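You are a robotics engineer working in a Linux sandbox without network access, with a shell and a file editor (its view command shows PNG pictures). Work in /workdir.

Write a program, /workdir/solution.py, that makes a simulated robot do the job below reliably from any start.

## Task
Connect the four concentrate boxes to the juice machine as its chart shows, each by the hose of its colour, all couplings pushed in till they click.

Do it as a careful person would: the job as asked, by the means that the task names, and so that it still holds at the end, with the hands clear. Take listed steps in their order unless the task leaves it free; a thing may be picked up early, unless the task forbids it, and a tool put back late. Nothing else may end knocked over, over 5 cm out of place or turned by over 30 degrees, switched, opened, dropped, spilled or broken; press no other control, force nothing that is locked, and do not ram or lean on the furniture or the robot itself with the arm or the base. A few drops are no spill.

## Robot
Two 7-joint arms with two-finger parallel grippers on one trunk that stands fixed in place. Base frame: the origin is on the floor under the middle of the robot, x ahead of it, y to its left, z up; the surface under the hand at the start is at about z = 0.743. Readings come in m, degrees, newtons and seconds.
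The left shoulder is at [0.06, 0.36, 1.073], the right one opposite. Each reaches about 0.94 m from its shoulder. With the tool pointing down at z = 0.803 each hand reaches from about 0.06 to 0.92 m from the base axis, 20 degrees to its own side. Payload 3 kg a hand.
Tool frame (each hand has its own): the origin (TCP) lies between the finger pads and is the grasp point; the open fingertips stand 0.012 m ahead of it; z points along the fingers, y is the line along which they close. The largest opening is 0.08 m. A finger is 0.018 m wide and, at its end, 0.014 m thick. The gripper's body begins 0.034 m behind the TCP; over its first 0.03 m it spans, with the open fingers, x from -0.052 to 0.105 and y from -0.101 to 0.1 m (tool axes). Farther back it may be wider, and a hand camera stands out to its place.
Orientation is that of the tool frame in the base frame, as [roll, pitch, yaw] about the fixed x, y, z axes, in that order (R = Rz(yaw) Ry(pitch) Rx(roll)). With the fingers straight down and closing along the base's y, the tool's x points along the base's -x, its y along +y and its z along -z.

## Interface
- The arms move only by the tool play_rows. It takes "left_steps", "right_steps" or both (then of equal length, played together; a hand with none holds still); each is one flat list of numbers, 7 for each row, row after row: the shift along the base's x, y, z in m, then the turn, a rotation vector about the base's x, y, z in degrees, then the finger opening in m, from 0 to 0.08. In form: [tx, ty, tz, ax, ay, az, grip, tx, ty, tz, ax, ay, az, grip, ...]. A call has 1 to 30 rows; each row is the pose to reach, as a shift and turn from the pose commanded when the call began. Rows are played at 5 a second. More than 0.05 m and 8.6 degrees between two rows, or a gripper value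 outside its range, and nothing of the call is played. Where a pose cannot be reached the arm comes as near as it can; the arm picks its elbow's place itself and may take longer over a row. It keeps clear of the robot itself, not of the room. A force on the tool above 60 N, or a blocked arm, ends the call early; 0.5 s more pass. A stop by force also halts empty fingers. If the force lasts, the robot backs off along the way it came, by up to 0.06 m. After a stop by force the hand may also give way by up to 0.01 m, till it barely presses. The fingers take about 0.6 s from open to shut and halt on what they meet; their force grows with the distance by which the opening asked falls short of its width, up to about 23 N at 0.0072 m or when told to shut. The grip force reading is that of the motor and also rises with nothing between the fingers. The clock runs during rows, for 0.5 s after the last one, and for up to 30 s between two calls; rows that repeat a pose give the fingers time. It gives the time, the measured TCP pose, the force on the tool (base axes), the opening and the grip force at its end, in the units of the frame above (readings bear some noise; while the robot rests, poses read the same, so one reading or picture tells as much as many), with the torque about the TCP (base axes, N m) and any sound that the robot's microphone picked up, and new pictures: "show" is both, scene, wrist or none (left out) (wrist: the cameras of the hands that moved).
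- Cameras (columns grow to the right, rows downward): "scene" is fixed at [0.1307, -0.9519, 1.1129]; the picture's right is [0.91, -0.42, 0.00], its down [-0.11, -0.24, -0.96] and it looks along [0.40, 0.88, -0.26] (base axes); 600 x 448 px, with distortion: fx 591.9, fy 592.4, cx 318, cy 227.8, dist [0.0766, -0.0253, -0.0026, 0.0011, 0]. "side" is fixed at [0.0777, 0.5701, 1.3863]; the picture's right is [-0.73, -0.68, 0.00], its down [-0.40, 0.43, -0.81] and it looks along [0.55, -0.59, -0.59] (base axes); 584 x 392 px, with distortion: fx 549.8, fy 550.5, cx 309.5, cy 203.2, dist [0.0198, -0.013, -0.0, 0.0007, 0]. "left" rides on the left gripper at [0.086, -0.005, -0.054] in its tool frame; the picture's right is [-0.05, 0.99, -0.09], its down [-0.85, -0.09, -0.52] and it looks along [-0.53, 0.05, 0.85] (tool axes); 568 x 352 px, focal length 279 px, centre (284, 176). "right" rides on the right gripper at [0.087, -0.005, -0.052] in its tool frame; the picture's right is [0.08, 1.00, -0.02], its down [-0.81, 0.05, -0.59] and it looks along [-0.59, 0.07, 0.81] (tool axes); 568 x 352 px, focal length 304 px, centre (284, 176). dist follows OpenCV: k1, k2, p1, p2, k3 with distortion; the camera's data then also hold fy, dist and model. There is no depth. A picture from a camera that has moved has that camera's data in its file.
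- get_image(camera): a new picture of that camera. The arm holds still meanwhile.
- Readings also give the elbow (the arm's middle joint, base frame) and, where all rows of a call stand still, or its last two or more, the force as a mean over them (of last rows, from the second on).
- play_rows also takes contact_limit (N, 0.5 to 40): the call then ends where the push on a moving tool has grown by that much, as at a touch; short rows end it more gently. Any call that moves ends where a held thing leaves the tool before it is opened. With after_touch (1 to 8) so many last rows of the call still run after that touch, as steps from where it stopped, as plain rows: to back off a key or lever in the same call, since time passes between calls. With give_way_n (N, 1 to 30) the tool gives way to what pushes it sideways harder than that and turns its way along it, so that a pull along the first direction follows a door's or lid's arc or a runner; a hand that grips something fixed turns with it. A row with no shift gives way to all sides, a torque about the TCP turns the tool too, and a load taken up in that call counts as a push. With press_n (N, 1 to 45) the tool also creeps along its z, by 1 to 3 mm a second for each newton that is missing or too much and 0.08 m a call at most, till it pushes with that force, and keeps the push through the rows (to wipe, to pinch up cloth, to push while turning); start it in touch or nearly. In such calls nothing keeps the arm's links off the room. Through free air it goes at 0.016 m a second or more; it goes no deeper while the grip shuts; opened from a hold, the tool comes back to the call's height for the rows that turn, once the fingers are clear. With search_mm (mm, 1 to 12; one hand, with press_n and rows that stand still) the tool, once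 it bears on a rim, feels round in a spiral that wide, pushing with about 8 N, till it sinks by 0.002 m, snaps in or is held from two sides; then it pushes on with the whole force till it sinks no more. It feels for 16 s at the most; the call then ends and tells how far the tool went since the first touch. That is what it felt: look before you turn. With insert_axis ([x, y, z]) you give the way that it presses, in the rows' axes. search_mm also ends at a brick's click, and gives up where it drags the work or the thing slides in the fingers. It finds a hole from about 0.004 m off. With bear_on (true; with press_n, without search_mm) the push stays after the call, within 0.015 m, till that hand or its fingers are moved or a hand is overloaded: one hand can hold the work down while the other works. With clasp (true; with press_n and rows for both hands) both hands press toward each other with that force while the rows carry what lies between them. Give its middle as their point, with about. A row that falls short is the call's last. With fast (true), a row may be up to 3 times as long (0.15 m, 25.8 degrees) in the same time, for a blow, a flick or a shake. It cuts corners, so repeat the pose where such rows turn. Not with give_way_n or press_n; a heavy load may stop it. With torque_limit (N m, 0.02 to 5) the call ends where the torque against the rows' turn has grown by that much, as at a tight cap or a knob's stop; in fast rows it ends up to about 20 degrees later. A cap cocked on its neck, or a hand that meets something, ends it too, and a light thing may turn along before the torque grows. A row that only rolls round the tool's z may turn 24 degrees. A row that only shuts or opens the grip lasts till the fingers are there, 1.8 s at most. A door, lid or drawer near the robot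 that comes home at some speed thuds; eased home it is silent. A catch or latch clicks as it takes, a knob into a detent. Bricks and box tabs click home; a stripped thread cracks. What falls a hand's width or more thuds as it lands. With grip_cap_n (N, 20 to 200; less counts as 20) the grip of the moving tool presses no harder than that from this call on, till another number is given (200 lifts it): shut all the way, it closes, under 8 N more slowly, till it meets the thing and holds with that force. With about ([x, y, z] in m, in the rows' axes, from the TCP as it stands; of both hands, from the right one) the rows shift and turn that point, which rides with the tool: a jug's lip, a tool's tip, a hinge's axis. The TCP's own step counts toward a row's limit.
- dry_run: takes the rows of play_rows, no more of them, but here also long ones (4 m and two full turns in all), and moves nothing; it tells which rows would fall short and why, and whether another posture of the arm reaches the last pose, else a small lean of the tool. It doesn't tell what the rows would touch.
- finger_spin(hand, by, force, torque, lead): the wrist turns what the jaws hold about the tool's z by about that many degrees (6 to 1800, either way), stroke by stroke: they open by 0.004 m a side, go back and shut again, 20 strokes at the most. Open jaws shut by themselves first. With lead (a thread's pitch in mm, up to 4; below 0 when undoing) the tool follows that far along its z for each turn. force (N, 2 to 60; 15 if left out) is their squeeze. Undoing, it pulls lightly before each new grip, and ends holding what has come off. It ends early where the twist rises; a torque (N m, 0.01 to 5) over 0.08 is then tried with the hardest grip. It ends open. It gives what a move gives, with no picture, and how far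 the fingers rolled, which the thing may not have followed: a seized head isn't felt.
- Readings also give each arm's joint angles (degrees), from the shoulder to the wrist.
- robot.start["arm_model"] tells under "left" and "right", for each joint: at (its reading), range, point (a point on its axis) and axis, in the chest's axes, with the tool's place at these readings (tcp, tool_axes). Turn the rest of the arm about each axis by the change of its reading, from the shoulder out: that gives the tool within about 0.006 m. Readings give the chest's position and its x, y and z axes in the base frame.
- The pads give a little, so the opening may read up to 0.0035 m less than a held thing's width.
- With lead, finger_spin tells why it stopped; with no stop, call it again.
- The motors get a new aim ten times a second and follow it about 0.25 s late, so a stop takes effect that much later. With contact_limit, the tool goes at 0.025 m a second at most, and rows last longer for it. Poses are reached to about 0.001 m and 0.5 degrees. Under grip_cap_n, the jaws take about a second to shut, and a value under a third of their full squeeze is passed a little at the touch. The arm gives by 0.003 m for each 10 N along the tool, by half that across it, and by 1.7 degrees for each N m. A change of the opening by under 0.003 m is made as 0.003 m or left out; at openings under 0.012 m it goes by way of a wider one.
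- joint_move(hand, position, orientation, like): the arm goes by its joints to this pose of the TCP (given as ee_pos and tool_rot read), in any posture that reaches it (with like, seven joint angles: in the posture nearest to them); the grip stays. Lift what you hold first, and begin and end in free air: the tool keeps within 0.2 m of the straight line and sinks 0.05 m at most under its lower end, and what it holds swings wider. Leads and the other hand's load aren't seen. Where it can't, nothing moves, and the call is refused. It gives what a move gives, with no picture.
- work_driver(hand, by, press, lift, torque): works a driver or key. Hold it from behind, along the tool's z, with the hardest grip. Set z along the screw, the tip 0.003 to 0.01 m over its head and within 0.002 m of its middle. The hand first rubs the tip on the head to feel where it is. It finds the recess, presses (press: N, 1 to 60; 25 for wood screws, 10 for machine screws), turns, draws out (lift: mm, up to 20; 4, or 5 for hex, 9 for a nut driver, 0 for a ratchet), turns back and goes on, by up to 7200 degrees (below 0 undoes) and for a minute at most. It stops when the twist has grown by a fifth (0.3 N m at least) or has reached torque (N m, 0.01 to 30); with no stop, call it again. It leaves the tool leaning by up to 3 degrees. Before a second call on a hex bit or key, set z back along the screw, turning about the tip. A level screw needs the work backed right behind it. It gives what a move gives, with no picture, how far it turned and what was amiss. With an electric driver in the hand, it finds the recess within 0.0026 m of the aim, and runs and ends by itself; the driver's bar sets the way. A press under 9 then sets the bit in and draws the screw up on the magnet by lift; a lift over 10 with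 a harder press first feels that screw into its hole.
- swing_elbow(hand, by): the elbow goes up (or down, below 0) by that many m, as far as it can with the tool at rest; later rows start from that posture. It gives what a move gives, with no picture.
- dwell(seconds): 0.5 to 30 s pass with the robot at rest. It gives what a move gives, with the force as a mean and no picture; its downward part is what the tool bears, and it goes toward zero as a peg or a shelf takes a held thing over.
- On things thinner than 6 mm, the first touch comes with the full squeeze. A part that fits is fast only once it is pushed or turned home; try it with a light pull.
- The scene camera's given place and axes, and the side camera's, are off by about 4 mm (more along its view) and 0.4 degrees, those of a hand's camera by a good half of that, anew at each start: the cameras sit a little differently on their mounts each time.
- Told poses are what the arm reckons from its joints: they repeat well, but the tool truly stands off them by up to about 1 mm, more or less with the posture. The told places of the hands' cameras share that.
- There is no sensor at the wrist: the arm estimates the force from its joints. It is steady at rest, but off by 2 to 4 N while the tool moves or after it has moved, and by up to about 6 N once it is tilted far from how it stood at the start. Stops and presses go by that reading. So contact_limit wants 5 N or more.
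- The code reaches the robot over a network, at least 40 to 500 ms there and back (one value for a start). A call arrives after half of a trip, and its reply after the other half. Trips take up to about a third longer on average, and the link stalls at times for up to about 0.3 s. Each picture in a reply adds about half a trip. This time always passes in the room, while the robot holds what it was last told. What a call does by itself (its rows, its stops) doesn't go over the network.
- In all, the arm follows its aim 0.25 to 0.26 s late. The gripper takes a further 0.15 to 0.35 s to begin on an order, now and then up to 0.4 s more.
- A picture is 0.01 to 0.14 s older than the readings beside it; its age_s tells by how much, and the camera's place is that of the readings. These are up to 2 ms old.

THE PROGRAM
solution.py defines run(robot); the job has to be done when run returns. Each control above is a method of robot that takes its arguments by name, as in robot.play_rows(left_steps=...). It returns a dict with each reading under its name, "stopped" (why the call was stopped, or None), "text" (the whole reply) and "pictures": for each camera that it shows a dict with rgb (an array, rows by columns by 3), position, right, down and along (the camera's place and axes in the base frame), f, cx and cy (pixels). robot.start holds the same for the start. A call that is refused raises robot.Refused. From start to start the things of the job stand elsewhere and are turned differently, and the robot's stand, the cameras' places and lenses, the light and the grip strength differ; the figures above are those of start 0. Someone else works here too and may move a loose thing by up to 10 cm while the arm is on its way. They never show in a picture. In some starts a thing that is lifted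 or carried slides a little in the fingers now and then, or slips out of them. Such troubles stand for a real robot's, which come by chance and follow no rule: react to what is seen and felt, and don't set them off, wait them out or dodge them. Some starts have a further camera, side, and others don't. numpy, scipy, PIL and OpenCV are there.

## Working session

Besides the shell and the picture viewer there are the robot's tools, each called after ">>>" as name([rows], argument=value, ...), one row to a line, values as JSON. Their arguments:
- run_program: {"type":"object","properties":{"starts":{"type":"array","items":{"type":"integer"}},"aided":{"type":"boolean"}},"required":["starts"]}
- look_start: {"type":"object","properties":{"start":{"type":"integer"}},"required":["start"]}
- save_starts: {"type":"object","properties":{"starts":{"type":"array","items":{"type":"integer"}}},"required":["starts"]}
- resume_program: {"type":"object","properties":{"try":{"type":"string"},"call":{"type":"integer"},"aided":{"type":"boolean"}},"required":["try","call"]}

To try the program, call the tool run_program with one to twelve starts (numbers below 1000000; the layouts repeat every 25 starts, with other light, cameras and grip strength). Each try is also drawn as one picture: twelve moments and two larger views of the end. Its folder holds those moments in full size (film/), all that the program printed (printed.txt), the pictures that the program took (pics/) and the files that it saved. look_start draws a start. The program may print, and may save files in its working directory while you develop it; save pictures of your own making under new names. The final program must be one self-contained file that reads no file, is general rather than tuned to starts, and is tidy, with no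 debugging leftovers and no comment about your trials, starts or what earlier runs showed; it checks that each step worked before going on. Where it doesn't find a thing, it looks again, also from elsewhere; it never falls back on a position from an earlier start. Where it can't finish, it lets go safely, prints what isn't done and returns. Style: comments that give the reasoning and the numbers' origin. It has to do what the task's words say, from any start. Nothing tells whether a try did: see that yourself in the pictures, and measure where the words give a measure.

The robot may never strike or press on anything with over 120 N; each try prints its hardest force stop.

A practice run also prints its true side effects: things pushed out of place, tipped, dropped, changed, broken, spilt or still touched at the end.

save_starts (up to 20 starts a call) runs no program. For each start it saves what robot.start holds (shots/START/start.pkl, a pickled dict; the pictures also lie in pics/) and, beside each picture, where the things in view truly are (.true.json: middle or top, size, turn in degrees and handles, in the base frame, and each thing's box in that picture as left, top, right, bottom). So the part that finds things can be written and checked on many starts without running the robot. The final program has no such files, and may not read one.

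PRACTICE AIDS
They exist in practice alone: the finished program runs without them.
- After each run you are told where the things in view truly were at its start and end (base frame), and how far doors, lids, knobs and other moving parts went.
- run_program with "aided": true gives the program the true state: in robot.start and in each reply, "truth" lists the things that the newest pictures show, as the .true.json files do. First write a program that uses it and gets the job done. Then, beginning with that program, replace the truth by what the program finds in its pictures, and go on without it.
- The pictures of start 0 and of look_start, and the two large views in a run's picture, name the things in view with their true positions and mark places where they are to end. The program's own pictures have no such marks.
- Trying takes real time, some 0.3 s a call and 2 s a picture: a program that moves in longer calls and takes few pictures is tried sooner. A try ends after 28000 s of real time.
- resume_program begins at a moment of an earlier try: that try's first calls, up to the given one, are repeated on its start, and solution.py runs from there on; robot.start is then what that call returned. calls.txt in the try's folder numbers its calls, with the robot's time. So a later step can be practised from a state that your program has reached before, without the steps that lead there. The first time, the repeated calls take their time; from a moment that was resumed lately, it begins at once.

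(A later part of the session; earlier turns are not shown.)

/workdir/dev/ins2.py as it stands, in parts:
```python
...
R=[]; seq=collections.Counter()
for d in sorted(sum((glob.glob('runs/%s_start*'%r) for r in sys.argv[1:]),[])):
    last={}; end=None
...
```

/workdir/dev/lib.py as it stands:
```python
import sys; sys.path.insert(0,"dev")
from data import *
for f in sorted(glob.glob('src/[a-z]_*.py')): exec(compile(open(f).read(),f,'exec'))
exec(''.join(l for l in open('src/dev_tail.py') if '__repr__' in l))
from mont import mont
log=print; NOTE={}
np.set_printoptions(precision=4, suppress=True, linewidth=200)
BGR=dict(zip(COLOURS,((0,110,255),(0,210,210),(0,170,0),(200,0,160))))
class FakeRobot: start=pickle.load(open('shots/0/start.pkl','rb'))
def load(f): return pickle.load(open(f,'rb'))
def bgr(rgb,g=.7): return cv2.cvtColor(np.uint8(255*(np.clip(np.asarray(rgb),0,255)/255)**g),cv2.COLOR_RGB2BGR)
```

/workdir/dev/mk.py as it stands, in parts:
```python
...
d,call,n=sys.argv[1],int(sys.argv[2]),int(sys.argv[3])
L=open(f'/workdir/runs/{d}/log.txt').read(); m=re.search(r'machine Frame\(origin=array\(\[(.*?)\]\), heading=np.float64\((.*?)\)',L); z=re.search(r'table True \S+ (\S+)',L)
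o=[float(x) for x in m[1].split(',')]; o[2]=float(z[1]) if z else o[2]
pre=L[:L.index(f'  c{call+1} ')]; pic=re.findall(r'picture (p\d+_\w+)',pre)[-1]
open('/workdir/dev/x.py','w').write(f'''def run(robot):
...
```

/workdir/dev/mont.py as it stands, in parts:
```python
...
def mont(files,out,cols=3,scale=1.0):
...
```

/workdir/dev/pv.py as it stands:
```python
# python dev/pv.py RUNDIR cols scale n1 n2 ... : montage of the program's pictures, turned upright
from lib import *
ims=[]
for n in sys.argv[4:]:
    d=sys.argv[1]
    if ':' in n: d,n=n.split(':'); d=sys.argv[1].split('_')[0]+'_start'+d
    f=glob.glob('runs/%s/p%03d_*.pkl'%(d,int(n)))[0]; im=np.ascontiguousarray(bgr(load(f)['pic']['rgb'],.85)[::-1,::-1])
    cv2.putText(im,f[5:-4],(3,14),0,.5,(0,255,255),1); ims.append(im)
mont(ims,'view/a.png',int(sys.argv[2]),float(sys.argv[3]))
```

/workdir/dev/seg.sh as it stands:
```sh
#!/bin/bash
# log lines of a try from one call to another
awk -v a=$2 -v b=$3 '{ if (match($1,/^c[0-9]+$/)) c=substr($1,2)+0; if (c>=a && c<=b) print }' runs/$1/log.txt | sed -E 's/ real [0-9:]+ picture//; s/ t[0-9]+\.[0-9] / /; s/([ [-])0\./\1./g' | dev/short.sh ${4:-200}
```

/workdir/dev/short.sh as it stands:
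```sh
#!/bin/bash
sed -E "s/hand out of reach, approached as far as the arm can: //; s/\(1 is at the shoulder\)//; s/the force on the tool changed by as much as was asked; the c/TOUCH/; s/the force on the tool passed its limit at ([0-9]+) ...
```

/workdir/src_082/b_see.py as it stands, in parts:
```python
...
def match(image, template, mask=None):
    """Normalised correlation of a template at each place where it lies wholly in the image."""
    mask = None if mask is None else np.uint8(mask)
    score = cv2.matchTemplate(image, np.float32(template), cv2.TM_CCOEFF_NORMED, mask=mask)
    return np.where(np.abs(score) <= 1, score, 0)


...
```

```bash
cd /workdir && dev/seg.sh 082_start2117 26 46 170; echo; dev/seg.sh 082_start2117 236 246 170; echo;  dev/seg.sh 082_start2113 10 16 170; echo; dev/seg.sh 082_start2131 44 50 170; sed -n '/^def do_push/,/^def back_boxes/p' src/e_bench.py
```

```text
 c26 l [-.262 .2754 .4741] 0 17 -0 F [1.4,1.4,.6] g .08 J 1 -8 61 31 
 c27 p007_left
 c28 p008_right
boxes .90 h81 .070 .416 1 | .90 h139 .066 .225 2 | .96 h325 .074 -.246 -2 | .92 h103 .034 -.438 1
plan yellow z8* n12 > .074 -.437 1
 c29 r [-.1243 -.4533 .2505] -17 -0 -0 F [-.5,-1.4,1.6] g .04 J -9 5 59 -4 
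 c29 l [-.3334 .636 .4659] 0 -0 -0 F [1.4,.6,.9] g .08 J -28 -16 83 -7 
 c30 r [-.0846 -.4662 .0802] -17 42 -0 F [1.2,-1.0,3.1] g .04 J 8 10 -18 -15 {cl11} 
 c31 r [-.062 -.4653 .0808] -16 42 0 F [-21.7,-1.1,6.1] g .0396 J 8 10 -14 -15 MISS .008 {cl37} 
 c32 r [-.0551 -.4663 .0811] -16 42 1 F [-2.4,-.8,3.7] g .0398 J 8 10 -14 -15 {cl17} OVER60 
 c33 r [-.0408 -.4648 .0824] -16 42 0 F [-4.2,-3.7,3.8] g .0398 J 6 10 -12 -15 {cl36} OVER60 
 c34 r [-.0404 -.4628 .0815] -16 42 1 F [-3.5,.9,2.9] g .04 J 6 10 -12 -15 {cl33} OVER60 
 c35 r [-.038 -.4647 .0809] -16 42 0 F [-2.8,-.7,4.9] g .0399 J 5 11 -12 -14 {cl35} OVER60 
 c36 r [-.0564 -.4648 .0811] -17 42 0 F [1.3,-.2,1.7] g .04 J 6 11 -14 -15 
 c37 r [-.1208 -.4531 .3097] -16 -0 0 F [1.4,-.3,1.3] g .04 J -9 4 67 -4 {cl7} 
 c38 l [-.2624 .2749 .4741] 0 17 -0 F [1.1,.9,-.7] g .08 J 3 -7 61 30 
 c38 r [-.2621 -.2646 .4746] -0 17 -0 F [-.4,.5,2.1] g .08 J -2 0 58 -3 
 c39 p009_left
 c40 p010_right
boxes .88 h81 .070 .416 1 | .88 h139 .066 .225 2 | .96 h325 .074 -.246 -2 | .92 h102 .067 -.439 1
plan yellow z8* n6 > .077 -.439 1
 c41 r [-.092 -.4557 .2499] -17 -0 -0 F [-.5,-.9,1.1] g .04 J -9 5 63 -4 
 c41 l [-.3316 .6344 .4659] -0 0 -0 F [2.3,.3,.8] g .08 J -27 -16 83 -7 
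 c42 r [-.0506 -.4671 .0801] -17 42 -0 F [.3,.7,1.8] g .04 J 5 13 -14 -15 {cl11} 
 c43 r [-.0361 -.4656 .0799] -16 42 1 F [-4.4,.1,5.2] g .04 J 7 11 -11 -16 {cl38} OVER60 
 c44 r [-.0322 -.4668 .0807] -16 42 0 F [-19.3,-.3,5.2] g .0396 J 5 12 -11 -15 MISS .006 {cl33} 
 c45 r [-.0451 -.4675 .0797] -17 42 -1 F [1.1,.5,1.7] g .04 J 3 13 -13 -14 MISS .007 
 c46 r [-.1202 -.4554 .3098] -17 -0 0 F [-.1,-.8,.2] g .04 J -12 5 67 -4 {cl7} 

 c236 r [-.0636 -.2418 .071 ] -2 30 -0 F [3.0,-.5,1.9] g .0169 J 0 -30 -2 28 {cl11} 
 c237 r [-.0633 -.2415 .0568] -2 30 0 F [.9,.5,2.4] g .0169 J 0 -30 -3 28 {cl11} 
 c238 r [-.0441 -.242 .0555] -2 29 0 F [-.8,.9,.9] g .0169 J 3 -29 1 26 {cl7} TOUCH 
 c239 r [-.0349 -.2364 .055 ] -2 29 -1 F [-8.6,-1.3,1.5] g .0169 J 1 -28 2 26 {pr18,se6} ['went: [.0082,.0066,.0001]']
 depth [ .0129 .0063 -.0015] False slack .0023
 c240 r [-.0348 -.2359 .0545] -4 30 0 F [-11.8,-1.7,2.9] g .0169 J 0 -27 0 27 
 depth [ .013 .0068 -.002 ] False slack .0000
 c241 r [-.0338 -.2428 .0545] -1 30 -5 F [-7.7,-1.5,2.4] g .0169 J -6 -27 0 29 {pr18,se6} ['went: [.0017,-.007,-.0002]']
 depth [ .0143 -.0002 -.002 ] False slack .0023
 c242 r [-.0318 -.2452 .0562] -2 30 0 F [-6.7,-2.6,3.2] g .017 J 1 -25 0 23 
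 depth [ .0163 -.0025 -.0003] False slack .0000
 c243 r [-.0273 -.2463 .0561] -1 31 -0 F [.1,-.1,2.4] g .017 J 2 -25 0 21 OVER60 ['heard: snap']
 depth [ .0208 -.0034 -.0004] True slack .0000
plug purple/box CLICK
 c244 r [-.0273 -.2463 .0561] -1 31 -0 F [5.7,.4,.9] g .017 J 2 -25 0 21 
 c245 r [-.0285 -.2469 .0563] -1 31 -0 F [2.5,.0,1.9] g .0341 J 2 -25 0 21 
 c246 r [-.0687 -.245 .086 ] -2 31 -0 F [1.9,-1.0,2.3] g .0341 J 0 -25 -3 23 {cl11} 

 c10 l [-.1555 .2197 .2506] -17 0 -0 F [-1.3,.1,.0] g .04 J 4 -1 58 9 
 c10 r [-.4127 -.4184 .4528] 0 0 -0 F [.1,1.3,1.3] g .08 J -16 -8 81 -21 
 c11 l [-.1148 .207 .0793] -18 42 0 F [-1.9,1.2,-.1] g .04 J -18 -7 -20 22 {cl11} 
 c12 l [-.0897 .2072 .0812] -17 42 1 F [-13.0,2.8,2.3] g .0397 J -17 -8 -17 23 MISS .004 {cl38} 
 c13 l [-.0546 .2082 .0811] -17 42 -0 F [-14.3,2.4,6.2] g .0397 J -13 -10 -13 22 {cl27} 
 c14 l [-.0286 .2087 .0805] -17 42 -0 F [-1.7,1.1,.1] g .04 J -9 -12 -10 21 {cl24} OVER60 
 c15 l [-.0282 .2085 .0803] -16 42 -0 F [-16.4,1.9,3.7] g .0395 J -10 -12 -10 21 {cl38} 
 c16 l [-.0434 .2083 .0797] -17 42 -0 F [-1.3,1.3,-.9] g .04 J -10 -11 -12 21 MISS .004 

 c44 r [ .1569 -.4699 .1878] 170 -34 -0 F [10.0,-.4,3.1] g .0033 J -18 27 19 -194 MISS .004 {cl36} 
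 c45 r [ .1417 -.4424 .1878] 178 -34 -0 F [8.0,-.7,7.7] g .0033 J -2 12 15 -193 {cl30} 
 c46 r [ .1238 -.4176 .1879] 185 -34 -0 F [10.5,.8,13.0] g .0031 J 12 -1 11 -191 MISS .004 {cl29} 
 c47 r [ .11 -.4027 .1879] 191 -34 0 F [10.5,-.3,20.7] g .0026 J 21 -9 12 -191 MISS .004 {cl23} 
 c48 r [ .1196 -.4024 .1783] 191 -33 0 F [2.1,3.2,.3] g .0037 J 20 -10 13 -191 OVER60 
 c49 r [-.12 -.4086 .31 ] 191 -0 -0 F [2.6,1.6,-.3] g .0037 J 27 0 58 -196 {cl7} 
 c50 l [-.2619 .2749 .4742] -0 17 0 F [-1.7,.8,1.2] g .0799 J 22 15 65 -1 
 c50 r [-.2335 -.2942 .4409] 38 14 -0 F [2.6,2.2,-.9] g .0801 J 34 32 72 -53 
def do_push(bench, push):
    arms, hand, rest, stalls = bench.arms, push.hand, push.path, 0
    arms.opening[hand] = push.opening
    if bench.descend(hand, rest[0]):
        # A box sticks and slips. At 8 mm a second its jerks stay small, and 40 N is more than it
        # needs. After a stop the push goes on from there, for as long as it gets further.
        while len(rest) > 1 and stalls < 2:
            if arms.move(hand, *rest[1:7], step=0.002, contact_limit=max(40 - np.linalg.norm(arms.force(hand)), 10)):
                rest, stalls = rest[6:], 0
                continue
            here = arms.pose(hand).at
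            made = np.argmin([np.linalg.norm(pose.at - here) for pose in rest])
            rest = [pose.shifted((here - rest[made].at) * [0.5, 0.5, 0]) for pose in rest[made:]]
            stalls = 0 if made else stalls + 1
        bench.nudges[push.colour] += all(is_backed(box.origin, box.heading, 4.5, 0.02)
                                         for box in (bench.boxes[push.colour], push.result))
        first, touch, here = push.path[0], push.path[RUN_UP], arms.pose(hand)
        arms.move(hand, here.shifted(1.3 * turned(first.at - touch.at, here.heading - first.heading)), step=0.005)
        if arms.would_roll_over(hand):
            arms.feel(hand, first)
    bench.withdraw(hand)


def back_boxes(bench, tried):
```

```bash
cd /workdir && dev/seg.sh 082_start2122 226 258 150; echo; dev/seg.sh 082_start2122 326 352 150; echo; dev/seg.sh 082_start2122 460 486 150
```

```text
 c226 l [-.1809 .1603 .2507] -85 -0 0 F [-1.4,-.3,.9] g .0796 J -33 0 49 -54 
 c226 r [-.3058 -.4932 .4578] 0 -0 -0 F [1.1,-.5,-1.1] g .08 J -18 -9 81 -20 
 c227 p041_left
closer yellow/machine ['0.75 -.185 .118 -99']
GRIP left (-.183 .130 .0205 h-89 t30)
 c228 l [-.1838 .1588 .2491] -89 0 0 F [-.6,-.3,.4] g .0382 J -32 0 48 -58 
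 c228 r [-.3043 -.4934 .4567] -0 0 0 F [.7,-.6,-1.3] g .08 J -18 -9 81 -20 
 c229 l [-.1827 .1299 .0459] -89 30 -0 F [.8,.4,-.8] g .0382 J -1 77 26 -129 {cl11} 
 c230 l [-.1835 .1295 .0211] -89 30 -0 F [.3,-2.5,2.8] g .0382 J 0 81 25 -133 {cl7} 
 c231 l [-.184 .13 .0211] -89 30 0 F [-1.5,-1.4,3.6] g .017 J 0 81 24 -133 
deepen .016 cost .43
 c232 l [-.1676 .1307 .0325] -89 30 0 F [-1.5,-.4,-1.4] g .017 J -2 79 26 -130 {cl11} 
 c233 l [-.1683 .1303 .0219] -89 30 -0 F [.2,1.4,.5] g .017 J -2 79 26 -131 {cl7} 
 c234 l [-.1683 .1304 .022 ] -89 30 -0 F [.4,1.4,.9] g .024 J -2 79 26 -131 
 c235 l [-.1673 .1302 .016 ] -89 30 -0 F [.5,-.8,-.6] g .024 J -2 80 26 -132 {cl7} 
 c236 l [-.1675 .13 .0158] -89 30 0 F [.0,-.7,-.7] g .0172 J -2 80 25 -132 
 c237 l [-.1035 -.0282 .0994] -0 -0 -0 F [-1.4,1.3,-.3] g .0172 J -38 36 52 20 {cl11} 
 c238 l [-.0587 -.0276 .0712] -0 30 -0 F [-3.2,1.0,.9] g .0172 J -44 38 17 25 {cl11} 
NOTE elbow
 c239 l [-.0592 -.0279 .0714] -0 30 -0 F [-1.0,1.0,.2] g .0172 J -35 16 13 39 
 c240 l [-.0582 -.0274 .0579] 0 30 -0 F [-.5,1.2,2.3] g .0172 J -35 17 12 39 {cl11} 
 c241 l [-.0443 -.0286 .0573] -0 30 0 F [-4.7,-.3,.2] g .0172 J -34 16 14 38 {cl7} TOUCH 
 c242 l [-.0394 -.0312 .0567] 0 29 0 F [-9.0,2.2,1.9] g .0172 J -34 16 16 39 {pr18,se6} SANK; the comm ['went: [.0048,-.0032,-.0001]']
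 depth [ .0036 -.0035 .0002] False slack .0000
 c243 l [-.0388 -.0315 .056 ] 1 30 0 F [-9.2,1.6,-.4] g .0172 J -35 16 15 40 
 depth [ .0042 -.0038 -.0005] False slack .0003
 c244 l [-.0378 -.0313 .0557] 1 30 0 F [-9.2,1.8,2.3] g .0172 J -34 15 15 40 
 depth [ .0052 -.0037 -.0008] False slack .0003
 c245 l [-.0371 -.0312 .056 ] 1 30 -0 F [-11.6,1.1,.9] g .0172 J -34 15 15 41 
 depth [ .0059 -.0035 -.0005] False slack .0003
 c246 l [-.037 -.0309 .0565] 1 30 0 F [-10.2,1.7,-.4] g .0172 J -34 14 15 42 
 depth [ .006 -.0032 -. ] False slack .0003
 c247 l [-.0364 -.0309 .0564] 1 30 -0 F [-10.3,.6,-.4] g .0172 J -33 13 15 42 
 depth [ .0066 -.0032 -.0001] False slack .0003
 c248 l [-.0361 -.0308 .0563] 1 31 0 F [-10.2,.5,.4] g .0172 J -33 12 15 43 
 depth [ .0069 -.0031 -.0002] False slack .0003
 c249 p042_left
NOTE regrip
 c250 l [-.0375 -.0306 .0563] 1 31 0 F [-6.1,.2,.1] g .0172 J -33 12 14 43 
 c251 l [-.0398 -.031 .0567] 1 31 0 F [1.2,.4,-.1] g .0262 J -34 12 14 43 
 c252 l [-.0606 -.029 .0564] 0 30 -0 F [.8,1.0,.0] g .0262 J -33 12 12 43 MISS .005 {cl11} 
 c253 l [-.0607 -.0292 .0563] 0 30 -0 F [.8,.6,.2] g .0122 J -33 12 12 43 
 c254 l [-.0363 -.0293 .0559] 0 30 -0 F [-1.5,-.1,.7] g .0122 J -32 12 14 42 {cl7} 
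 c255 l [-.0363 -.0293 .056 ] 0 30 -0 F [-1.5,-.1,.7] g .0 J -32 12 14 42 
 c256 p043_left
 c257 p044_left
 c258 l [-.0363 -.0293 .056 ] 0 30 -0 F [-1.5,-.1,.6] g .0 J -32 12 14 42 

 c326 r [-.0895 -.0563 .2497] 25 -0 -0 F [.4,.3,-1.9] g .08 J 21 -6 54 3 
 c326 l [-.2846 .6068 .4563] 1 -1 0 F [-1.8,.0,.0] g .08 J -20 -11 82 -16 
 c327 p058_right
closer yellow/machine ['0.61 -.059 -.040 45']
GRIP right (-.062 -.044 .0155 h25 t30)
 c328 r [-.0904 -.0577 .2512] 25 -0 -0 F [1.6,1.0,.2] g .042 J 21 -6 54 3 
 c328 l [-.2859 .6061 .4577] 0 0 0 F [-1.0,.3,-.2] g .08 J -20 -11 82 -17 
 c329 r [-.0622 -.0444 .0404] 25 30 -0 F [.5,-.9,-1.0] g .042 J -6 -25 -13 22 {cl11} 
 c330 r [-.0618 -.0441 .016 ] 25 30 0 F [.1,.0,1.5] g .042 J -7 -23 -16 22 {cl7} 
 c331 r [-.0623 -.0446 .0151] 25 30 0 F [-.1,.1,-.2] g .018 J -7 -23 -16 22 
 c332 r [-.0589 -.0279 .0716] 0 30 0 F [.8,.5,-1.0] g .018 J -21 -51 0 78 {cl11} 
NOTE elbow
 c333 r [-.0589 -.0276 .0717] 0 30 0 F [1.1,.5,-.6] g .018 J -20 -51 0 78 ['right row 1']
 c334 r [-.0579 -.028 .0542] 0 30 -0 F [2.1,1.2,-1.5] g .018 J -23 -52 -1 80 {cl11} 
 c335 r [-.0283 -.0279 .052 ] -0 30 -0 F [-2.5,-.9,-.6] g .018 J -16 -48 2 74 {cl7} TOUCH 
 c336 r [-.0272 -.0278 .0523] -0 30 0 F [-6.8,-2.7,-1.5] g .018 J -18 -49 1 75 
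 depth [ .0158 -.0001 -.0042] False slack .0000
 c337 r [-.0259 -.0282 .0531] 1 30 -0 F [-9.7,-.9,-2.1] g .018 J -17 -47 1 72 
 depth [ .0171 -.0005 -.0034] False slack .0000
 c338 r [-.026 -.0282 .0534] 0 30 0 F [-10.7,-1.0,-3.5] g .018 J -17 -48 1 74 
 depth [ .017 -.0005 -.0031] False slack .0000
 c339 r [-.0257 -.0282 .0533] -0 30 -0 F [-10.9,1.3,-2.5] g .018 J -19 -47 0 74 
 depth [ .0173 -.0005 -.0032] False slack .0000
 c340 r [-.0256 -.0284 .0536] 1 30 -0 F [-10.7,.4,-2.9] g .018 J -18 -46 0 71 
 depth [ .0174 -.0007 -.0029] False slack .0000
 c341 p059_right
NOTE regrip
 c342 r [-.0267 -.0285 .0535] 1 30 -0 F [-5.8,.5,-3.0] g .018 J -19 -46 0 72 
 c343 r [-.0281 -.0285 .0531] 1 30 -0 F [1.2,.6,-.6] g .026 J -19 -46 0 72 
 c344 r [-.0512 -.0289 .0585] -0 30 -0 F [.8,1.0,1.1] g .026 J -24 -47 -1 76 {cl11} 
 c345 r [-.051 -.0288 .0585] -0 30 -0 F [.9,.9,1.2] g .0172 J -24 -47 -1 76 
 c346 r [-.0392 -.0281 .0589] -0 30 -0 F [-3.5,2.0,-.7] g .0172 J -21 -45 0 73 {cl7} TOUCH 
 c347 r [-.0391 -.028 .0588] -0 30 -0 F [-3.9,2.1,-.1] g .0172 J -21 -45 0 73 
 c348 p060_right
 c349 p061_right
 c350 r [-.0397 -.0279 .0589] -0 30 -0 F [-2.0,2.9,-1.1] g .0172 J -21 -46 0 73 
 c351 r [-.0573 -.0281 .0586] -0 30 -0 F [.7,.9,-1.9] g .0172 J -25 -47 -2 76 
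plug yellow/machine NONE
 c352 r [-.1726 .0219 .1009] 85 -0 0 F [1.2,.1,-1.5] g .0172 J 34 -27 36 -31 {cl11} 

 c460 r [-.1436 .0875 .25 ] 60 -0 0 F [1.5,-1.0,-.5] g .0796 J 15 -5 56 -18 
 c460 l [-.2852 .606 .457 ] 0 -0 -0 F [-1.1,-.5,-1.7] g .0796 J -31 -18 84 -10 
 c461 p079_right
closer yellow/machine ['0.83 -.126 .134 75']
GRIP left (-.129 .122 .0155 h55 t30)
 c462 l [-.1466 .0985 .2505] 55 -0 0 F [-.5,.1,-.3] g .0416 J 8 -1 52 90 
 c462 r [-.3035 -.4919 .4565] 0 -0 -0 F [.9,1.1,-1.4] g .0796 J -15 -8 81 -22 
 c463 l [-.129 .1222 .0404] 55 30 -0 F [-1.7,1.0,.4] g .0416 J -25 -26 33 118 {cl11} 
 c464 l [-.1285 .1223 .016 ] 55 30 -0 F [-.5,.4,.7] g .0416 J -35 -10 28 108 {cl7} 
 c465 l [-.1287 .1222 .015 ] 55 30 -0 F [-1.0,.0,1.0] g .0172 J -35 -10 28 108 
 c466 l [-.0584 -.027 .0718] -0 30 0 F [-1.3,.1,-.7] g .0172 J -28 -6 13 55 {cl11} 
 c467 l [-.0587 -.0234 .0563] -0 30 0 F [-1.4,-.3,-.1] g .0172 J -27 -5 12 55 {cl11} 
 c468 l [-.0407 -.0235 .0561] 0 30 -0 F [-1.7,-1.3,.4] g .0172 J -26 -5 12 54 {cl7} TOUCH 
 c469 l [-.0409 -.0246 .0621] 0 30 -0 F [-7.4,4.2,-1.5] g .0172 J -27 -5 13 54 {pr18,se6} ['went: [.0001,-.0014,.0058]']
 depth [.0021 .0027 .0056] False slack .0000
 c470 l [-.0408 -.0262 .0588] -1 30 0 F [-12.4,.9,1.8] g .0172 J -26 -5 12 53 
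 depth [.0022 .0011 .0023] False slack .0000
 c471 l [-.0406 -.0286 .0643] -1 30 0 F [-7.8,2.3,-.7] g .0172 J -26 -5 14 53 {pr18,se6} ['went: [.0001,-.0024,.0058]']
 depth [ .0024 -.0013 .0078] False slack .0000
 c472 l [-.0408 -.0315 .059 ] -0 31 -1 F [-9.5,-1.9,.5] g .0172 J -26 -6 13 54 
 depth [ .0022 -.0042 .0025] False slack .0000
 c473 p080_left
 c474 l [-.0408 -.0285 .058 ] 0 31 -1 F [-1.2,-1.1,-.8] g .0172 J -27 -6 12 55 MISS .005 
 c475 l [-.0568 -.0289 .0588] -0 30 -0 F [1.1,-.3,-1.5] g .0172 J -28 -6 12 56 
plug yellow/machine NONE
 c476 l [-.1734 .0209 .1001] 85 -0 -0 F [.6,.5,-1.0] g .0172 J -23 19 37 114 {cl11} 
 c477 l [-.1692 .0517 .0407] 85 30 0 F [-2.4,.7,-.3] g .0172 J -48 20 59 118 {cl11} 
 c478 l [-.1699 .0501 .0231] 85 30 -0 F [-2.1,.1,2.4] g .0172 J -54 31 61 113 {cl7} TOUCH 
 c479 l [-.17 .0498 .0223] 85 30 -0 F [-2.4,1.0,2.6] g .0172 J -54 31 61 113 {cl7} TOUCH 
 c480 l [-.1704 .0511 .0221] 85 30 -0 F [-3.2,.5,2.8] g .0418 J -54 31 61 113 
 c481 l [-.1735 .0213 .1294] 85 0 0 F [-.2,.6,-2.5] g .042 J -54 44 51 98 {cl11} 
 c482 l [-.1726 .0212 .1303] 64 -0 -0 F [-.6,-.7,-1.9] g .08 J -50 40 48 79 {cl11} 
 c483 l [-.1721 .0219 .31 ] 64 -0 -0 F [.4,-.4,-2.0] g .08 J -66 23 65 89 {cl7} ['heard: thud']
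 c484 l [-.2626 .2746 .4743] -0 17 0 F [-.2,-.9,-.7] g .08 J -39 -48 88 61 
 c484 r [-.2622 -.2655 .4741] -0 17 0 F [2.2,.5,-.4] g .0796 J 5 3 65 2 
 untwist left [-39.4 -48.3]
 c485 l [-.2622 .2751 .474 ] 0 17 0 F [.7,-1.4,.3] g .08 J 1 -6 65 25 
 c486 p081_left
```

```bash
cd /workdir && python dev/pv.py 082_start2122 3 1 41 42 58 59 79 80
```

```text
(no output)
```

View /workdir/view/a.png

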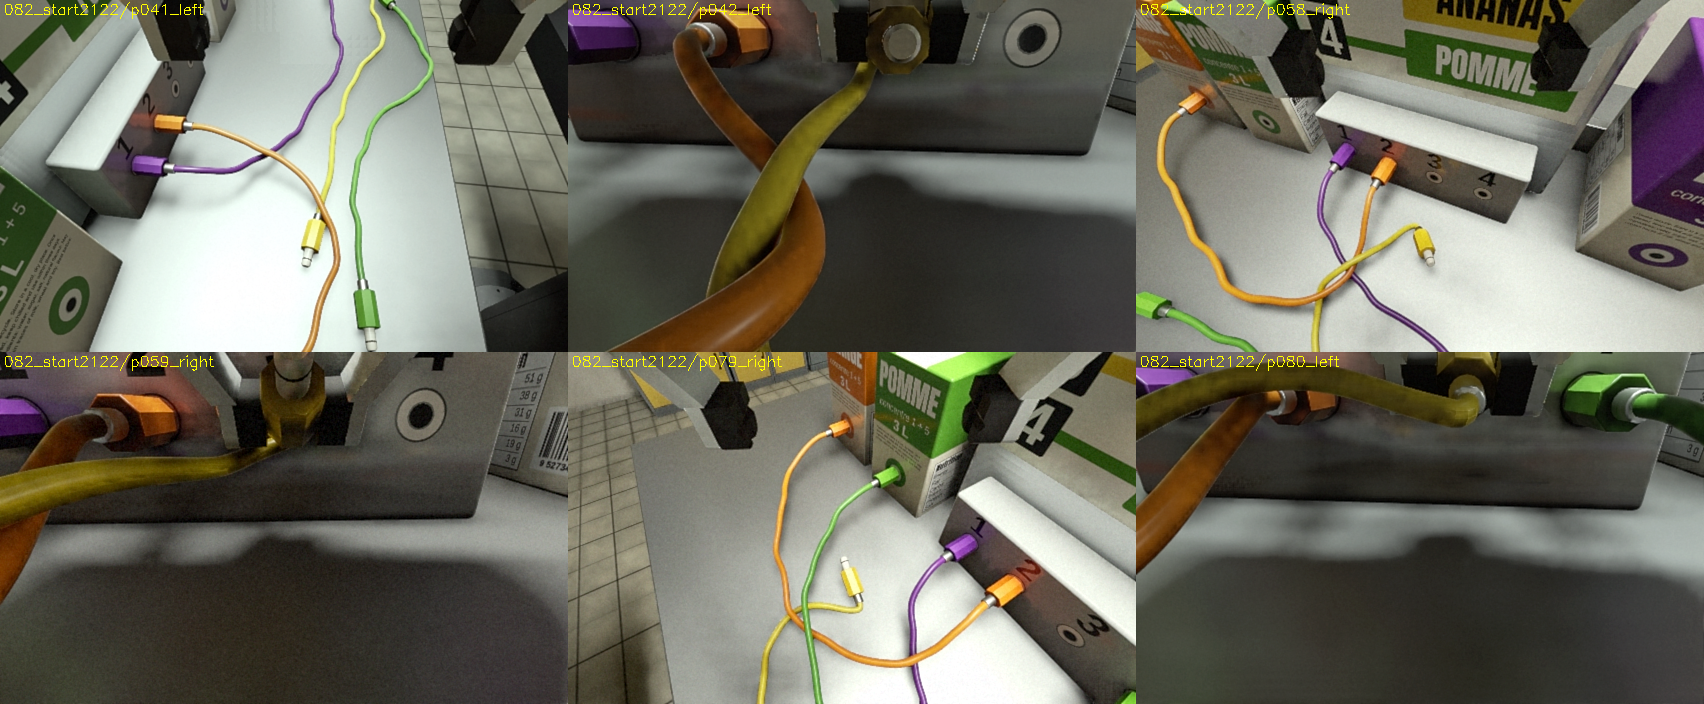

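```bash
cd /workdir && cat > dev/rev.py <<'E'
from lib import *
import re
ims=[]
for d in sorted(sum((glob.glob('runs/%s_start*'%r) for r in sys.argv[1:]),[])):
    pics=[]
    for l in open(d+'/log.txt'):
        if l.startswith('GRIP'): pics=[]
        m=re.search(r'picture (p\d+_\w+)',l)
        if m: pics.append(m[1])
        if re.match(r'plug .* NONE',l) and pics:
            f='%s/%s.pkl'%(d,pics[0])
            if not os.path.exists(f): continue
            im=np.ascontiguousarray(bgr(load(f)['pic']['rgb'],.6)[::-1,::-1]); im=np.ascontiguousarray(im[:170,200:430])
            cv2.putText(im,d[5:].replace('_start','_')+' '+pics[0][:4]+l[4:6]+l.split('/')[1][0],(3,164),0,.5,(0,255,255),1); ims.append(im)
mont(ims,'view/a.png',7,1)
E
python dev/rev.py 069 072 073 074 078 082; grep -n "^def \|^class " src/b_see.py src/e_bench.py; grep -n "    def " src/e_bench.py
```

```text
src/b_see.py:6:class View:
src/b_see.py:42:def nearest_view(views, point):
src/b_see.py:46:def paint_at(views, colours, points):
src/b_see.py:52:def colour_layers(rgb):
src/b_see.py:65:def colour_cast(view):
src/b_see.py:73:def main_hue(rgb):
src/b_see.py:80:def by_hue(hues):
src/b_see.py:87:def match(image, template, mask=None):
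src/b_see.py:94:def cover(image, template):
src/b_see.py:99:def peaks(score, cells_apart, least):
src/b_see.py:103:def distinct(fits, apart):
src/b_see.py:112:def best_of(fits):
src/b_see.py:117:def padded(offsets, span):
src/b_see.py:122:def camera_offset(view, pose):
src/b_see.py:136:def fit_chart(views, guess, turns, xs, y_reach, z_reach, step):
src/b_see.py:158:def find_machine(views):
src/b_see.py:166:def read_chart(views):
src/b_see.py:172:def fit_boxes(view, guess, turns, reach, step):
src/b_see.py:191:def box_hue(view, box):
src/b_see.py:203:def find_boxes(views):
src/b_see.py:217:def fit_couplings(view, colour, middle, headings, x_reach, y_reach, step, least=SURE_COUPLING):
src/b_see.py:237:def find_socket(view, guess):
src/b_see.py:250:def filling(views, colour, hole):
src/b_see.py:257:def trace_hose(views, colour, coupling):
src/e_bench.py:9:class Unfinished(Exception):
src/e_bench.py:14:class End:
src/e_bench.py:27:class Bench:
src/e_bench.py:277:def way_out(pose):
src/e_bench.py:289:def is_ready(bench, colour):
src/e_bench.py:304:def do_push(bench, push):
src/e_bench.py:327:def back_boxes(bench, tried):
20:    def other(self):
30:    def __init__(self, arms):
46:    def hole(self, end):
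53:    def place_box(self, colour, socket):
57:    def side(self, end):
61:    def is_waiting(self, end):
65:    def daring(self):
70:    def tall_things(self):
73:    def obstacles(self):
78:    def has_room(self, end, depth):
83:    def view(self, hand):
86:    def overview(self, tilt, shift):
97:    def locate_machine(self):
118:    def locate_boxes(self):
127:    def add_view(self, view):
134:    def check_plugged(self, views):
147:    def locate_couplings(self, shift):
158:    def locate_ends(self, colour):
177:    def mark_couplings(self):
182:    def is_plugged(self, view, coupling):
189:    def hose(self, end):
201:    def look_at_socket(self, hand, end):
213:    def look_closer(self, hand, end, pose):
228:    def approach(self, hand, pose):
234:    def descend(self, hand, pose):
237:    def shake_off(self, hand):
251:    def slacken(self, hand):
258:    def withdraw(self, hand):Traceback (most recent call last):
  File "/workdir/dev/rev.py", line 12, in <module>
    if not os.path.exists(f): continue
           ^^
NameError: name 'os' is not defined. Did you forget to import 'os'?
```

View /workdir/view/a.png

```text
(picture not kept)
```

```bash
cd /workdir && sed -i 's/^import re$/import re,os/' dev/rev.py && python dev/rev.py 069 072 073 074 078 082; sed -n '1,135p;215,300p' src/b_see.py; sed -n '120,235p' src/e_bench.py
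```

```text
# ------------------------------------------------------------------------------------ seeing

SURE_COUPLING = 0.62  # the match of a bare piece of hose stays below this


class View:
    """A hand camera's picture that can be read at points given in a frame."""

    def __init__(self, picture, frame, cast=1.0, offset=0.0):
        self.axes = np.array([picture["right"], picture["down"], picture["along"]]) @ frame.axes.T
        self.position = frame.local(picture["position"]) - offset * self.axes[0]
        # The told centre counts from the picture's corner, indices from the first pixel's middle.
        self.focal, self.centre = picture["f"], np.array([picture["cx"], picture["cy"]]) - 0.5
        rgb = np.asarray(picture["rgb"], np.float32)
        # The colour cast is divided out, less so near 255, where clipping has already removed it.
        self.rgb = np.float32(rgb / (cast + (1 - cast) * (rgb / 255) ** 12))
        self.layers = colour_layers(self.rgb)

    def pixels(self, points):
        seen = (np.asarray(points) - self.position) @ self.axes.T
        return seen[..., :2] / np.maximum(seen[..., 2:], 1e-3) * self.focal + self.centre

    def read(self, points, image=None):
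        """The picture, or a layer of its size, at a grid of points; 0 where out of view."""
        at = np.float32(self.pixels(points))
        return cv2.remap(self.rgb if image is None else image, at, None, cv2.INTER_LINEAR)

    def distance(self, points):
        """How far points are; 10 m more outside the picture or in its last quarter, where the
        fingers are."""
        share = self.pixels(points) / self.rgb.shape[1::-1]
        hidden = ((share < 0) | (share > [1, 0.75])).any(-1)
        return np.linalg.norm(points - self.position, axis=-1) + 10 * hidden

    def blank(self, corners, keep=None):
        """Take a convex thing out of the colour layers, or out of all but one."""
        pixels = np.clip(self.pixels(corners.reshape(-1, 3)), -20000, 20000)
        for colour in self.layers.keys() - {keep}:
            cv2.fillConvexPoly(self.layers[colour], cv2.convexHull(np.int32(pixels)), 0)


def nearest_view(views, point):
    return min(views, key=lambda view: np.linalg.norm(view.position - point))


def paint_at(views, colours, points):
    """How clearly a grid of points has one of these colours, each in the nearest view of it."""
    nearest = np.argmin([view.distance(points) for view in views], 0)
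    return np.choose(nearest, [view.read(points, sum(view.layers[name] for name in colours)) for view in views])


def colour_layers(rgb):
    """For each colour, from 0 to 1, how clearly each pixel has it."""
    hue, saturation, value = cv2.split(cv2.cvtColor(rgb, cv2.COLOR_RGB2HSV))
    vivid = ramp(saturation, 0.08, 0.33) * ramp(saturation * value, 15, 40)
    # Floor tiles and bare cardboard are faintly warm, so warm colours have to be stronger.
    warm = ramp(saturation, 0.12, 0.42) * ramp(saturation * value, 35, 65) * (hue > 10) * (hue < 75)
    # Bright light shifts orange toward yellow, so the border between them rises with it.
    yellow = ramp(hue - 8.5 * ramp(value, 120, 220), 33, 39)
    layers = (warm * (1 - yellow), warm * yellow,
              vivid * (hue >= 75) * (hue < 150), vivid * (hue > 250) * (hue < 320))
    return dict(zip(COLOURS, np.float32(layers)))


def colour_cast(view):
    """A camera's colour cast, from the grey steel of the table."""
    table = view.read(grid(steps(-0.32, -0.08, 0.004), steps(-0.55, 0.55, 0.004), 0))
    high, low = table.max(2), table.min(2)
    grey = table[(low > 0.6 * high) & (high > 60) & (high < 235)]
    return np.median(grey / grey.mean(1, keepdims=True), 0) if len(grey) else 1.0


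def main_hue(rgb):
    """The hue of a patch's paint; lettering covers less than half of it."""
    hue, saturation, value = cv2.split(cv2.cvtColor(rgb, cv2.COLOR_RGB2HSV))
    purity = saturation * value / (value + 40)
    return np.median(hue[purity >= np.median(purity)])


def by_hue(hues):
    """Which of four hues is each colour's, by their order; None unless they are four distinct ones."""
    if len(hues) != len(COLOURS) or np.diff(np.sort(hues)).min() < 8:
        return None
    return dict(zip(COLOURS, np.argsort(hues)))


def match(image, template, mask=None):
    """Normalised correlation of a template at each place where it lies wholly in the image."""
    mask = None if mask is None else np.uint8(mask)
    score = cv2.matchTemplate(image, np.float32(template), cv2.TM_CCOEFF_NORMED, mask=mask)
    return np.where(np.abs(score) <= 1, score, 0)


def cover(image, template):
    """The image's mean under a template, at the same places as match."""
    return cv2.matchTemplate(image, np.float32(template / template.sum()), cv2.TM_CCORR)


def peaks(score, cells_apart, least):
    return np.argwhere((score == ndimage.maximum_filter(score, int(cells_apart))) & (score > least))


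def distinct(fits, apart):
    """Of (score, frame) pairs, best first, those that don't lie near a better one."""
    kept = []
    for score, frame in sorted(fits, key=lambda fit: -fit[0]):
        if all(np.linalg.norm(frame.origin - other.origin) > apart for _, other in kept):
            kept.append((score, frame))
    return kept


def best_of(fits):
    """The frame of the best of some (score, frame) pairs; None if there are none."""
    return max(fits, key=lambda fit: fit[0], default=(0, None))[1]


def padded(offsets, span):
    """The range that a template of this span covers when shifted by each of the offsets."""
    return offsets[0] + span[0] + (span[1] - span[0]) * np.arange(len(offsets) + len(span) - 1)


def camera_offset(view, pose):
    """How far too much to the right a camera's place is told: as far as its own black fingertips,
    wide open with their middles 45.5 mm from the TCP, seem to be off, beyond their usual -0.8 mm."""
    step = 0.00025
    y, shifts = steps(-0.063, 0.063, step), steps(-0.007, 0.007, step)
    tips = grid(0.009, padded(shifts, y), steps(0, 0.008, step))
    rgb = view.read(pose.at + tips @ pose.rotation.as_matrix().T)
    brightness = np.log(rgb.max(2) + 5).mean(1, keepdims=True)
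    off_finger = np.abs(np.abs(y[:, None]) - 0.0455)
    score = match(brightness, ramp(off_finger, 0.004, 0.006), off_finger < 0.009)
    log('offset', shifts[score.argmax()], score.max())  #dev
    return shifts[score.argmax()] + 0.0008 if score.max() > 0.45 else 0.0




def fit_couplings(view, colour, middle, headings, x_reach, y_reach, step, least=SURE_COUPLING):
    """Frames in a level area in which a coupling of a colour fits, with their scores. A
    coupling's frame lies in the middle of its hexagon and heads for the nipple."""
    span = steps(-0.042, 0.042, step)
    xs, ys = steps(-x_reach, x_reach, step), steps(-y_reach, y_reach, step)
    image = view.read(middle + grid(padded(xs, span), padded(ys, span), 0), view.layers[colour])
    scores = []
    for heading in headings:
        X, Y, _ = np.moveaxis(Frame(np.zeros(3), heading).local(grid(span, span, 0)), -1, 0)
        hexagon = ramp(HEX_LENGTH / 2 - np.abs(X), -step, step) * ramp(0.0102 - np.abs(Y), -step, step)
        # Behind the hexagon come 10 mm of bare ferrule, then the hose; the nipple is white.
        hose = (X < -0.025) * ramp(HOSE_WIDTH / 2 - np.abs(Y), -0.002, 0.002)
        near = (X > -0.04) & (X < 0.034) & (np.abs(Y) < np.where(np.abs(X) < 0.024, 0.017, 0.008))
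        near &= (np.abs(X) > 0.015) | (np.abs(Y) > 0.004)  # the upper flat may glare white
        scores.append(match(image, hexagon + hose, near) * ramp(cover(image, hexagon * near), 0.1, 0.3))
    best, which = np.max(scores, 0), np.argmax(scores, 0)
    for i, j in peaks(best, 0.03 / step, least):
        yield best[i, j], Frame(middle + [xs[i], ys[j], 0], headings[which[i, j]])


def find_socket(view, guess):
    """The socket near a guess, a pale ring of 23 mm round a dark hole, or None."""
    step = 0.0005
    span, ys, zs = (steps(-reach, reach, step) for reach in (0.014, 0.02, 0.012))
    radius = np.hypot(*np.meshgrid(span, span))
    ring = ramp(radius, 0.004, 0.006) * ramp(radius, 0.0125, 0.0105)
    face = view.read(guess.world(grid(0, padded(ys, span), padded(zs, span))), view.rgb.min(2))
    score = match(face, ring, radius < 0.014)
    log('socket %.2f' % score.max(), [(round(ys[i], 4), round(zs[j], 4)) for i, j in np.argwhere(score == score.max())])  #dev
    return best_of((score[i, j], Frame(guess.world([0, ys[i], 0]), guess.heading))
                   for i, j in peaks(score, len(ys), 0.55))


def filling(views, colour, hole):
    """How clearly a coupling of a colour stands out of a hole. Only the rear of its hexagon
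    counts, since a socket has a halo of the same colour."""
    rear = hole.world(grid(steps(-0.028, -0.02, 0.002), steps(-0.024, 0.024, 0.002), 0))
    return cover(paint_at(views, [colour], rear), np.ones((5, 7))).max()


def trace_hose(views, colour, coupling):
    """Points 1 cm apart from a coupling's middle along its hose, while that is seen on the table."""
    points = list(coupling.world(grid(-steps(0, 0.03, 0.01), 0, 0)))
    heading, unseen = coupling.heading + 180, 0
    turns, ahead = steps(-45, 45, 3), steps(0.006, 0.03, 0.003)
    # Other hoses hide a few cm of it at most.
    while len(points) < 100 * HOSE_LENGTH and unseen < 5 and not overhang(points[-1]):
        rays = points[-1] + direction(heading + turns)[:, None] * ahead[:, None]
        support = np.average(paint_at(views, [colour], rays), 1, 1 / ahead) - np.abs(turns) / 300
        unseen = 0 if support.max() > 0.2 else unseen + 1
        heading += 0 if unseen else turns[support.argmax()]
        sag = min(0.003, points[-1][2] - HEX_WIDTH / 2)  # from a hole down to the table
        points.append(points[-1] + 0.01 * direction(heading) - sag * UP)
    return np.array(points[:len(points) - unseen])


            boxes = find_boxes(self.overview(17, shift))
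            if boxes:
                self.boxes = boxes
                NOTE['boxes'] = {c: (b.origin, b.heading) for c, b in boxes.items()}  #dev
                return
        raise Unfinished("the four boxes can't be made out")

    def add_view(self, view):
        """Keep a view of the hoses, without the colours of the chart and the boxes."""
        view.blank(grid([0.042, 0.4], [-0.16, 0.16], [0.05, 0.44]))
        for box in self.boxes.values():
            view.blank(box.world(grid([-0.084, 0.084], [-0.056, 0.056], [0.015, 0.195])))
        self.views.append(view)

    def check_plugged(self, views):
        """A click is trusted while anything of the coupling shows, since hoses may hide most of it.
        After a pop, the one that shows least has come off."""
        fills = {end: filling(views, end.colour, self.hole(end)) for end in ENDS}
        emptiest = sorted(self.clicked, key=fills.get)[:self.arms.heard["pop"]]
        self.arms.heard["pop"] = 0
        self.clicked -= {end for end in emptiest if fills[end] < 0.22}
        self.plugged = {end for end in self.clicked if fills[end] > 0.05}
        self.half_in = {end for end in ENDS if fills[end] > 0.3} - self.clicked
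        log('  filled', ' '.join('%.2f' % fills[e] + '*' * (e in self.clicked) for e in ENDS))  #dev
        if self.plugged != self.clicked: log('NOTE unseen', self.clicked - self.plugged)  #dev
        if self.half_in: log('NOTE half', self.half_in)  #dev

    def locate_couplings(self, shift):
        views = self.overview(-7, shift)
        self.check_plugged(views)
        self.views, self.loose, self.hidden = [], {}, {}
        for view in views:
            self.add_view(view)
        for colour in {end.colour for end in ENDS if end not in self.plugged}:
            self.locate_ends(colour)
        self.half_in -= self.loose.keys()
        self.mark_couplings()

    def locate_ends(self, colour):
        """Find the loose ends of one hose; the one further left is to go to the hole further left."""
        ends = sorted((end for end in ENDS if end.colour == colour and end not in self.plugged), key=self.side)
        fits = [(score, coupling) for view, side in zip(self.views, HANDS.values())
                for score, coupling in fit_couplings(view, colour, np.array([-0.13, 0.28 * side, HEX_WIDTH / 2]),
                                                     steps(0, 345, 15), 0.24, 0.32, 0.002, least=0.25)
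                if not self.is_plugged(view, coupling)]
        found = [coupling for score, coupling in distinct(fits, 0.04)[:len(ends)] if score > SURE_COUPLING]
        log('couplings', colour, ['%.2f %.3f %.3f %d' % (s, *c.origin[:2], wrap(c.heading)) for s, c in distinct(fits, 0.04)[:3]])  #dev
        record = self.loose
        if fits and not found and len(ends) == 2:  # poor fits are pieces of the hose, which lead to an end
            traces = [trace_hose(self.views, colour, piece) for _, piece in distinct(fits, 0.04)[:8]]
            *_, before, last = max(traces, key=len)
            found, record = [Frame(last + 3 * (last - before), heading_of(last - before))], self.hidden
        for coupling in found:
            rest = [other.origin for other in found if other is not coupling]
            far = rest[0] if rest else trace_hose(self.views, colour, coupling)[-1]
            record[ends[-1] if coupling.origin[1] > far[1] else ends[0]] = coupling

    def mark_couplings(self):
        """Glare turns parts of an orange coupling yellow; they mustn't pass for another hose."""
        for view, (end, coupling) in itertools.product(self.views, self.loose.items()):
            view.blank(coupling.world(grid([-0.016, 0.016], [-0.011, 0.011], [0, 0.004])), keep=end.colour)

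    def is_plugged(self, view, coupling):
        """Whether what seems to lie on the table is a plugged coupling higher up on the same ray."""
        ray = view.position - coupling.origin
        raised = coupling.origin + ray * (HOLE_HEIGHT - coupling.origin[2]) / ray[2]
        return any(np.linalg.norm(self.hole(end).world([-HEX_LENGTH / 2, 0, 0]) - raised) < 0.022
                   for end in self.plugged | self.half_in)

    def hose(self, end):
        """Points 1 cm apart from an end along its hose. An end that is hidden or hangs over the edge
        is reckoned from the other one, as if the unseen rest of the hose ran straight on."""
        known = self.loose | self.hidden
        if end in known:
            return trace_hose(self.views, end.colour, known[end])
        hole = self.hole(end.other)
        other = known.get(end.other, Frame(hole.world([-HEX_LENGTH / 2, 0, 0]), hole.heading))
        seen = trace_hose(self.views, end.colour, other)
        rest = np.arange(1, 100 * HOSE_LENGTH + 5 - len(seen)) / 100
        return np.vstack([seen, seen[-1] + np.outer(rest, direction(heading_of(seen[-1] - seen[-8:][0])))])[::-1]

    def look_at_socket(self, hand, end):
        """Correct a box's place by its socket, seen from straight ahead. False if it isn't there."""
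        hole = self.hole(end)
        self.arms.opening[hand] = 0.08
        self.approach(hand, Pose(hole.world([-0.17, 0, 0]), hole.heading))
        NOTE['hole'] = (hole.origin, hole.heading, end.colour)  #dev
        socket = find_socket(self.view(hand), hole)
        NOTE.pop('hole')  #dev
        if socket:
            self.place_box(end.colour, socket)
        return socket is not None

    def look_closer(self, hand, end, pose):
        """Look down on where an end is to be gripped. False if its coupling is no longer there."""
        self.arms.opening[hand] = 0.08
        self.approach(hand, pose)
        self.add_view(self.view(hand))
        view, coupling = self.views[-1], self.loose.get(end)
        if coupling is None or view.distance(coupling.world(grid([-0.03, 0.03], [-0.01, 0.01], 0))).max() > 1:
            return True
        fits = list(fit_couplings(view, end.colour, coupling.origin, coupling.heading + steps(-24, 24, 3),
                                  0.02, 0.02, 0.001, least=0.35))  # a hose may cover half of it
        log('closer', end, ['%.2f %.3f %.3f %d' % (s, *c.origin[:2], wrap(c.heading)) for s, c in fits])  #dev
        self.loose[end] = best_of(fit for fit in fits if fit[0] > SURE_COUPLING) or coupling
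        self.mark_couplings()
        return bool(fits)

    def approach(self, hand, pose):
        """Bring a hand over a pose, from the front so as to miss the machine; the other one makes room."""
        other, = HANDS.keys() - {hand}
        aside = Pose(self.arms.frame.local([0.4, 0.55 * HANDS[other], 1.2]), 0)
        return self.arms.play({hand: way_out(pose)[:0:-1], other: [aside]})

    def descend(self, hand, pose):
        return self.approach(hand, pose) and self.arms.feel(hand, way_out(pose)[0], pose)
```

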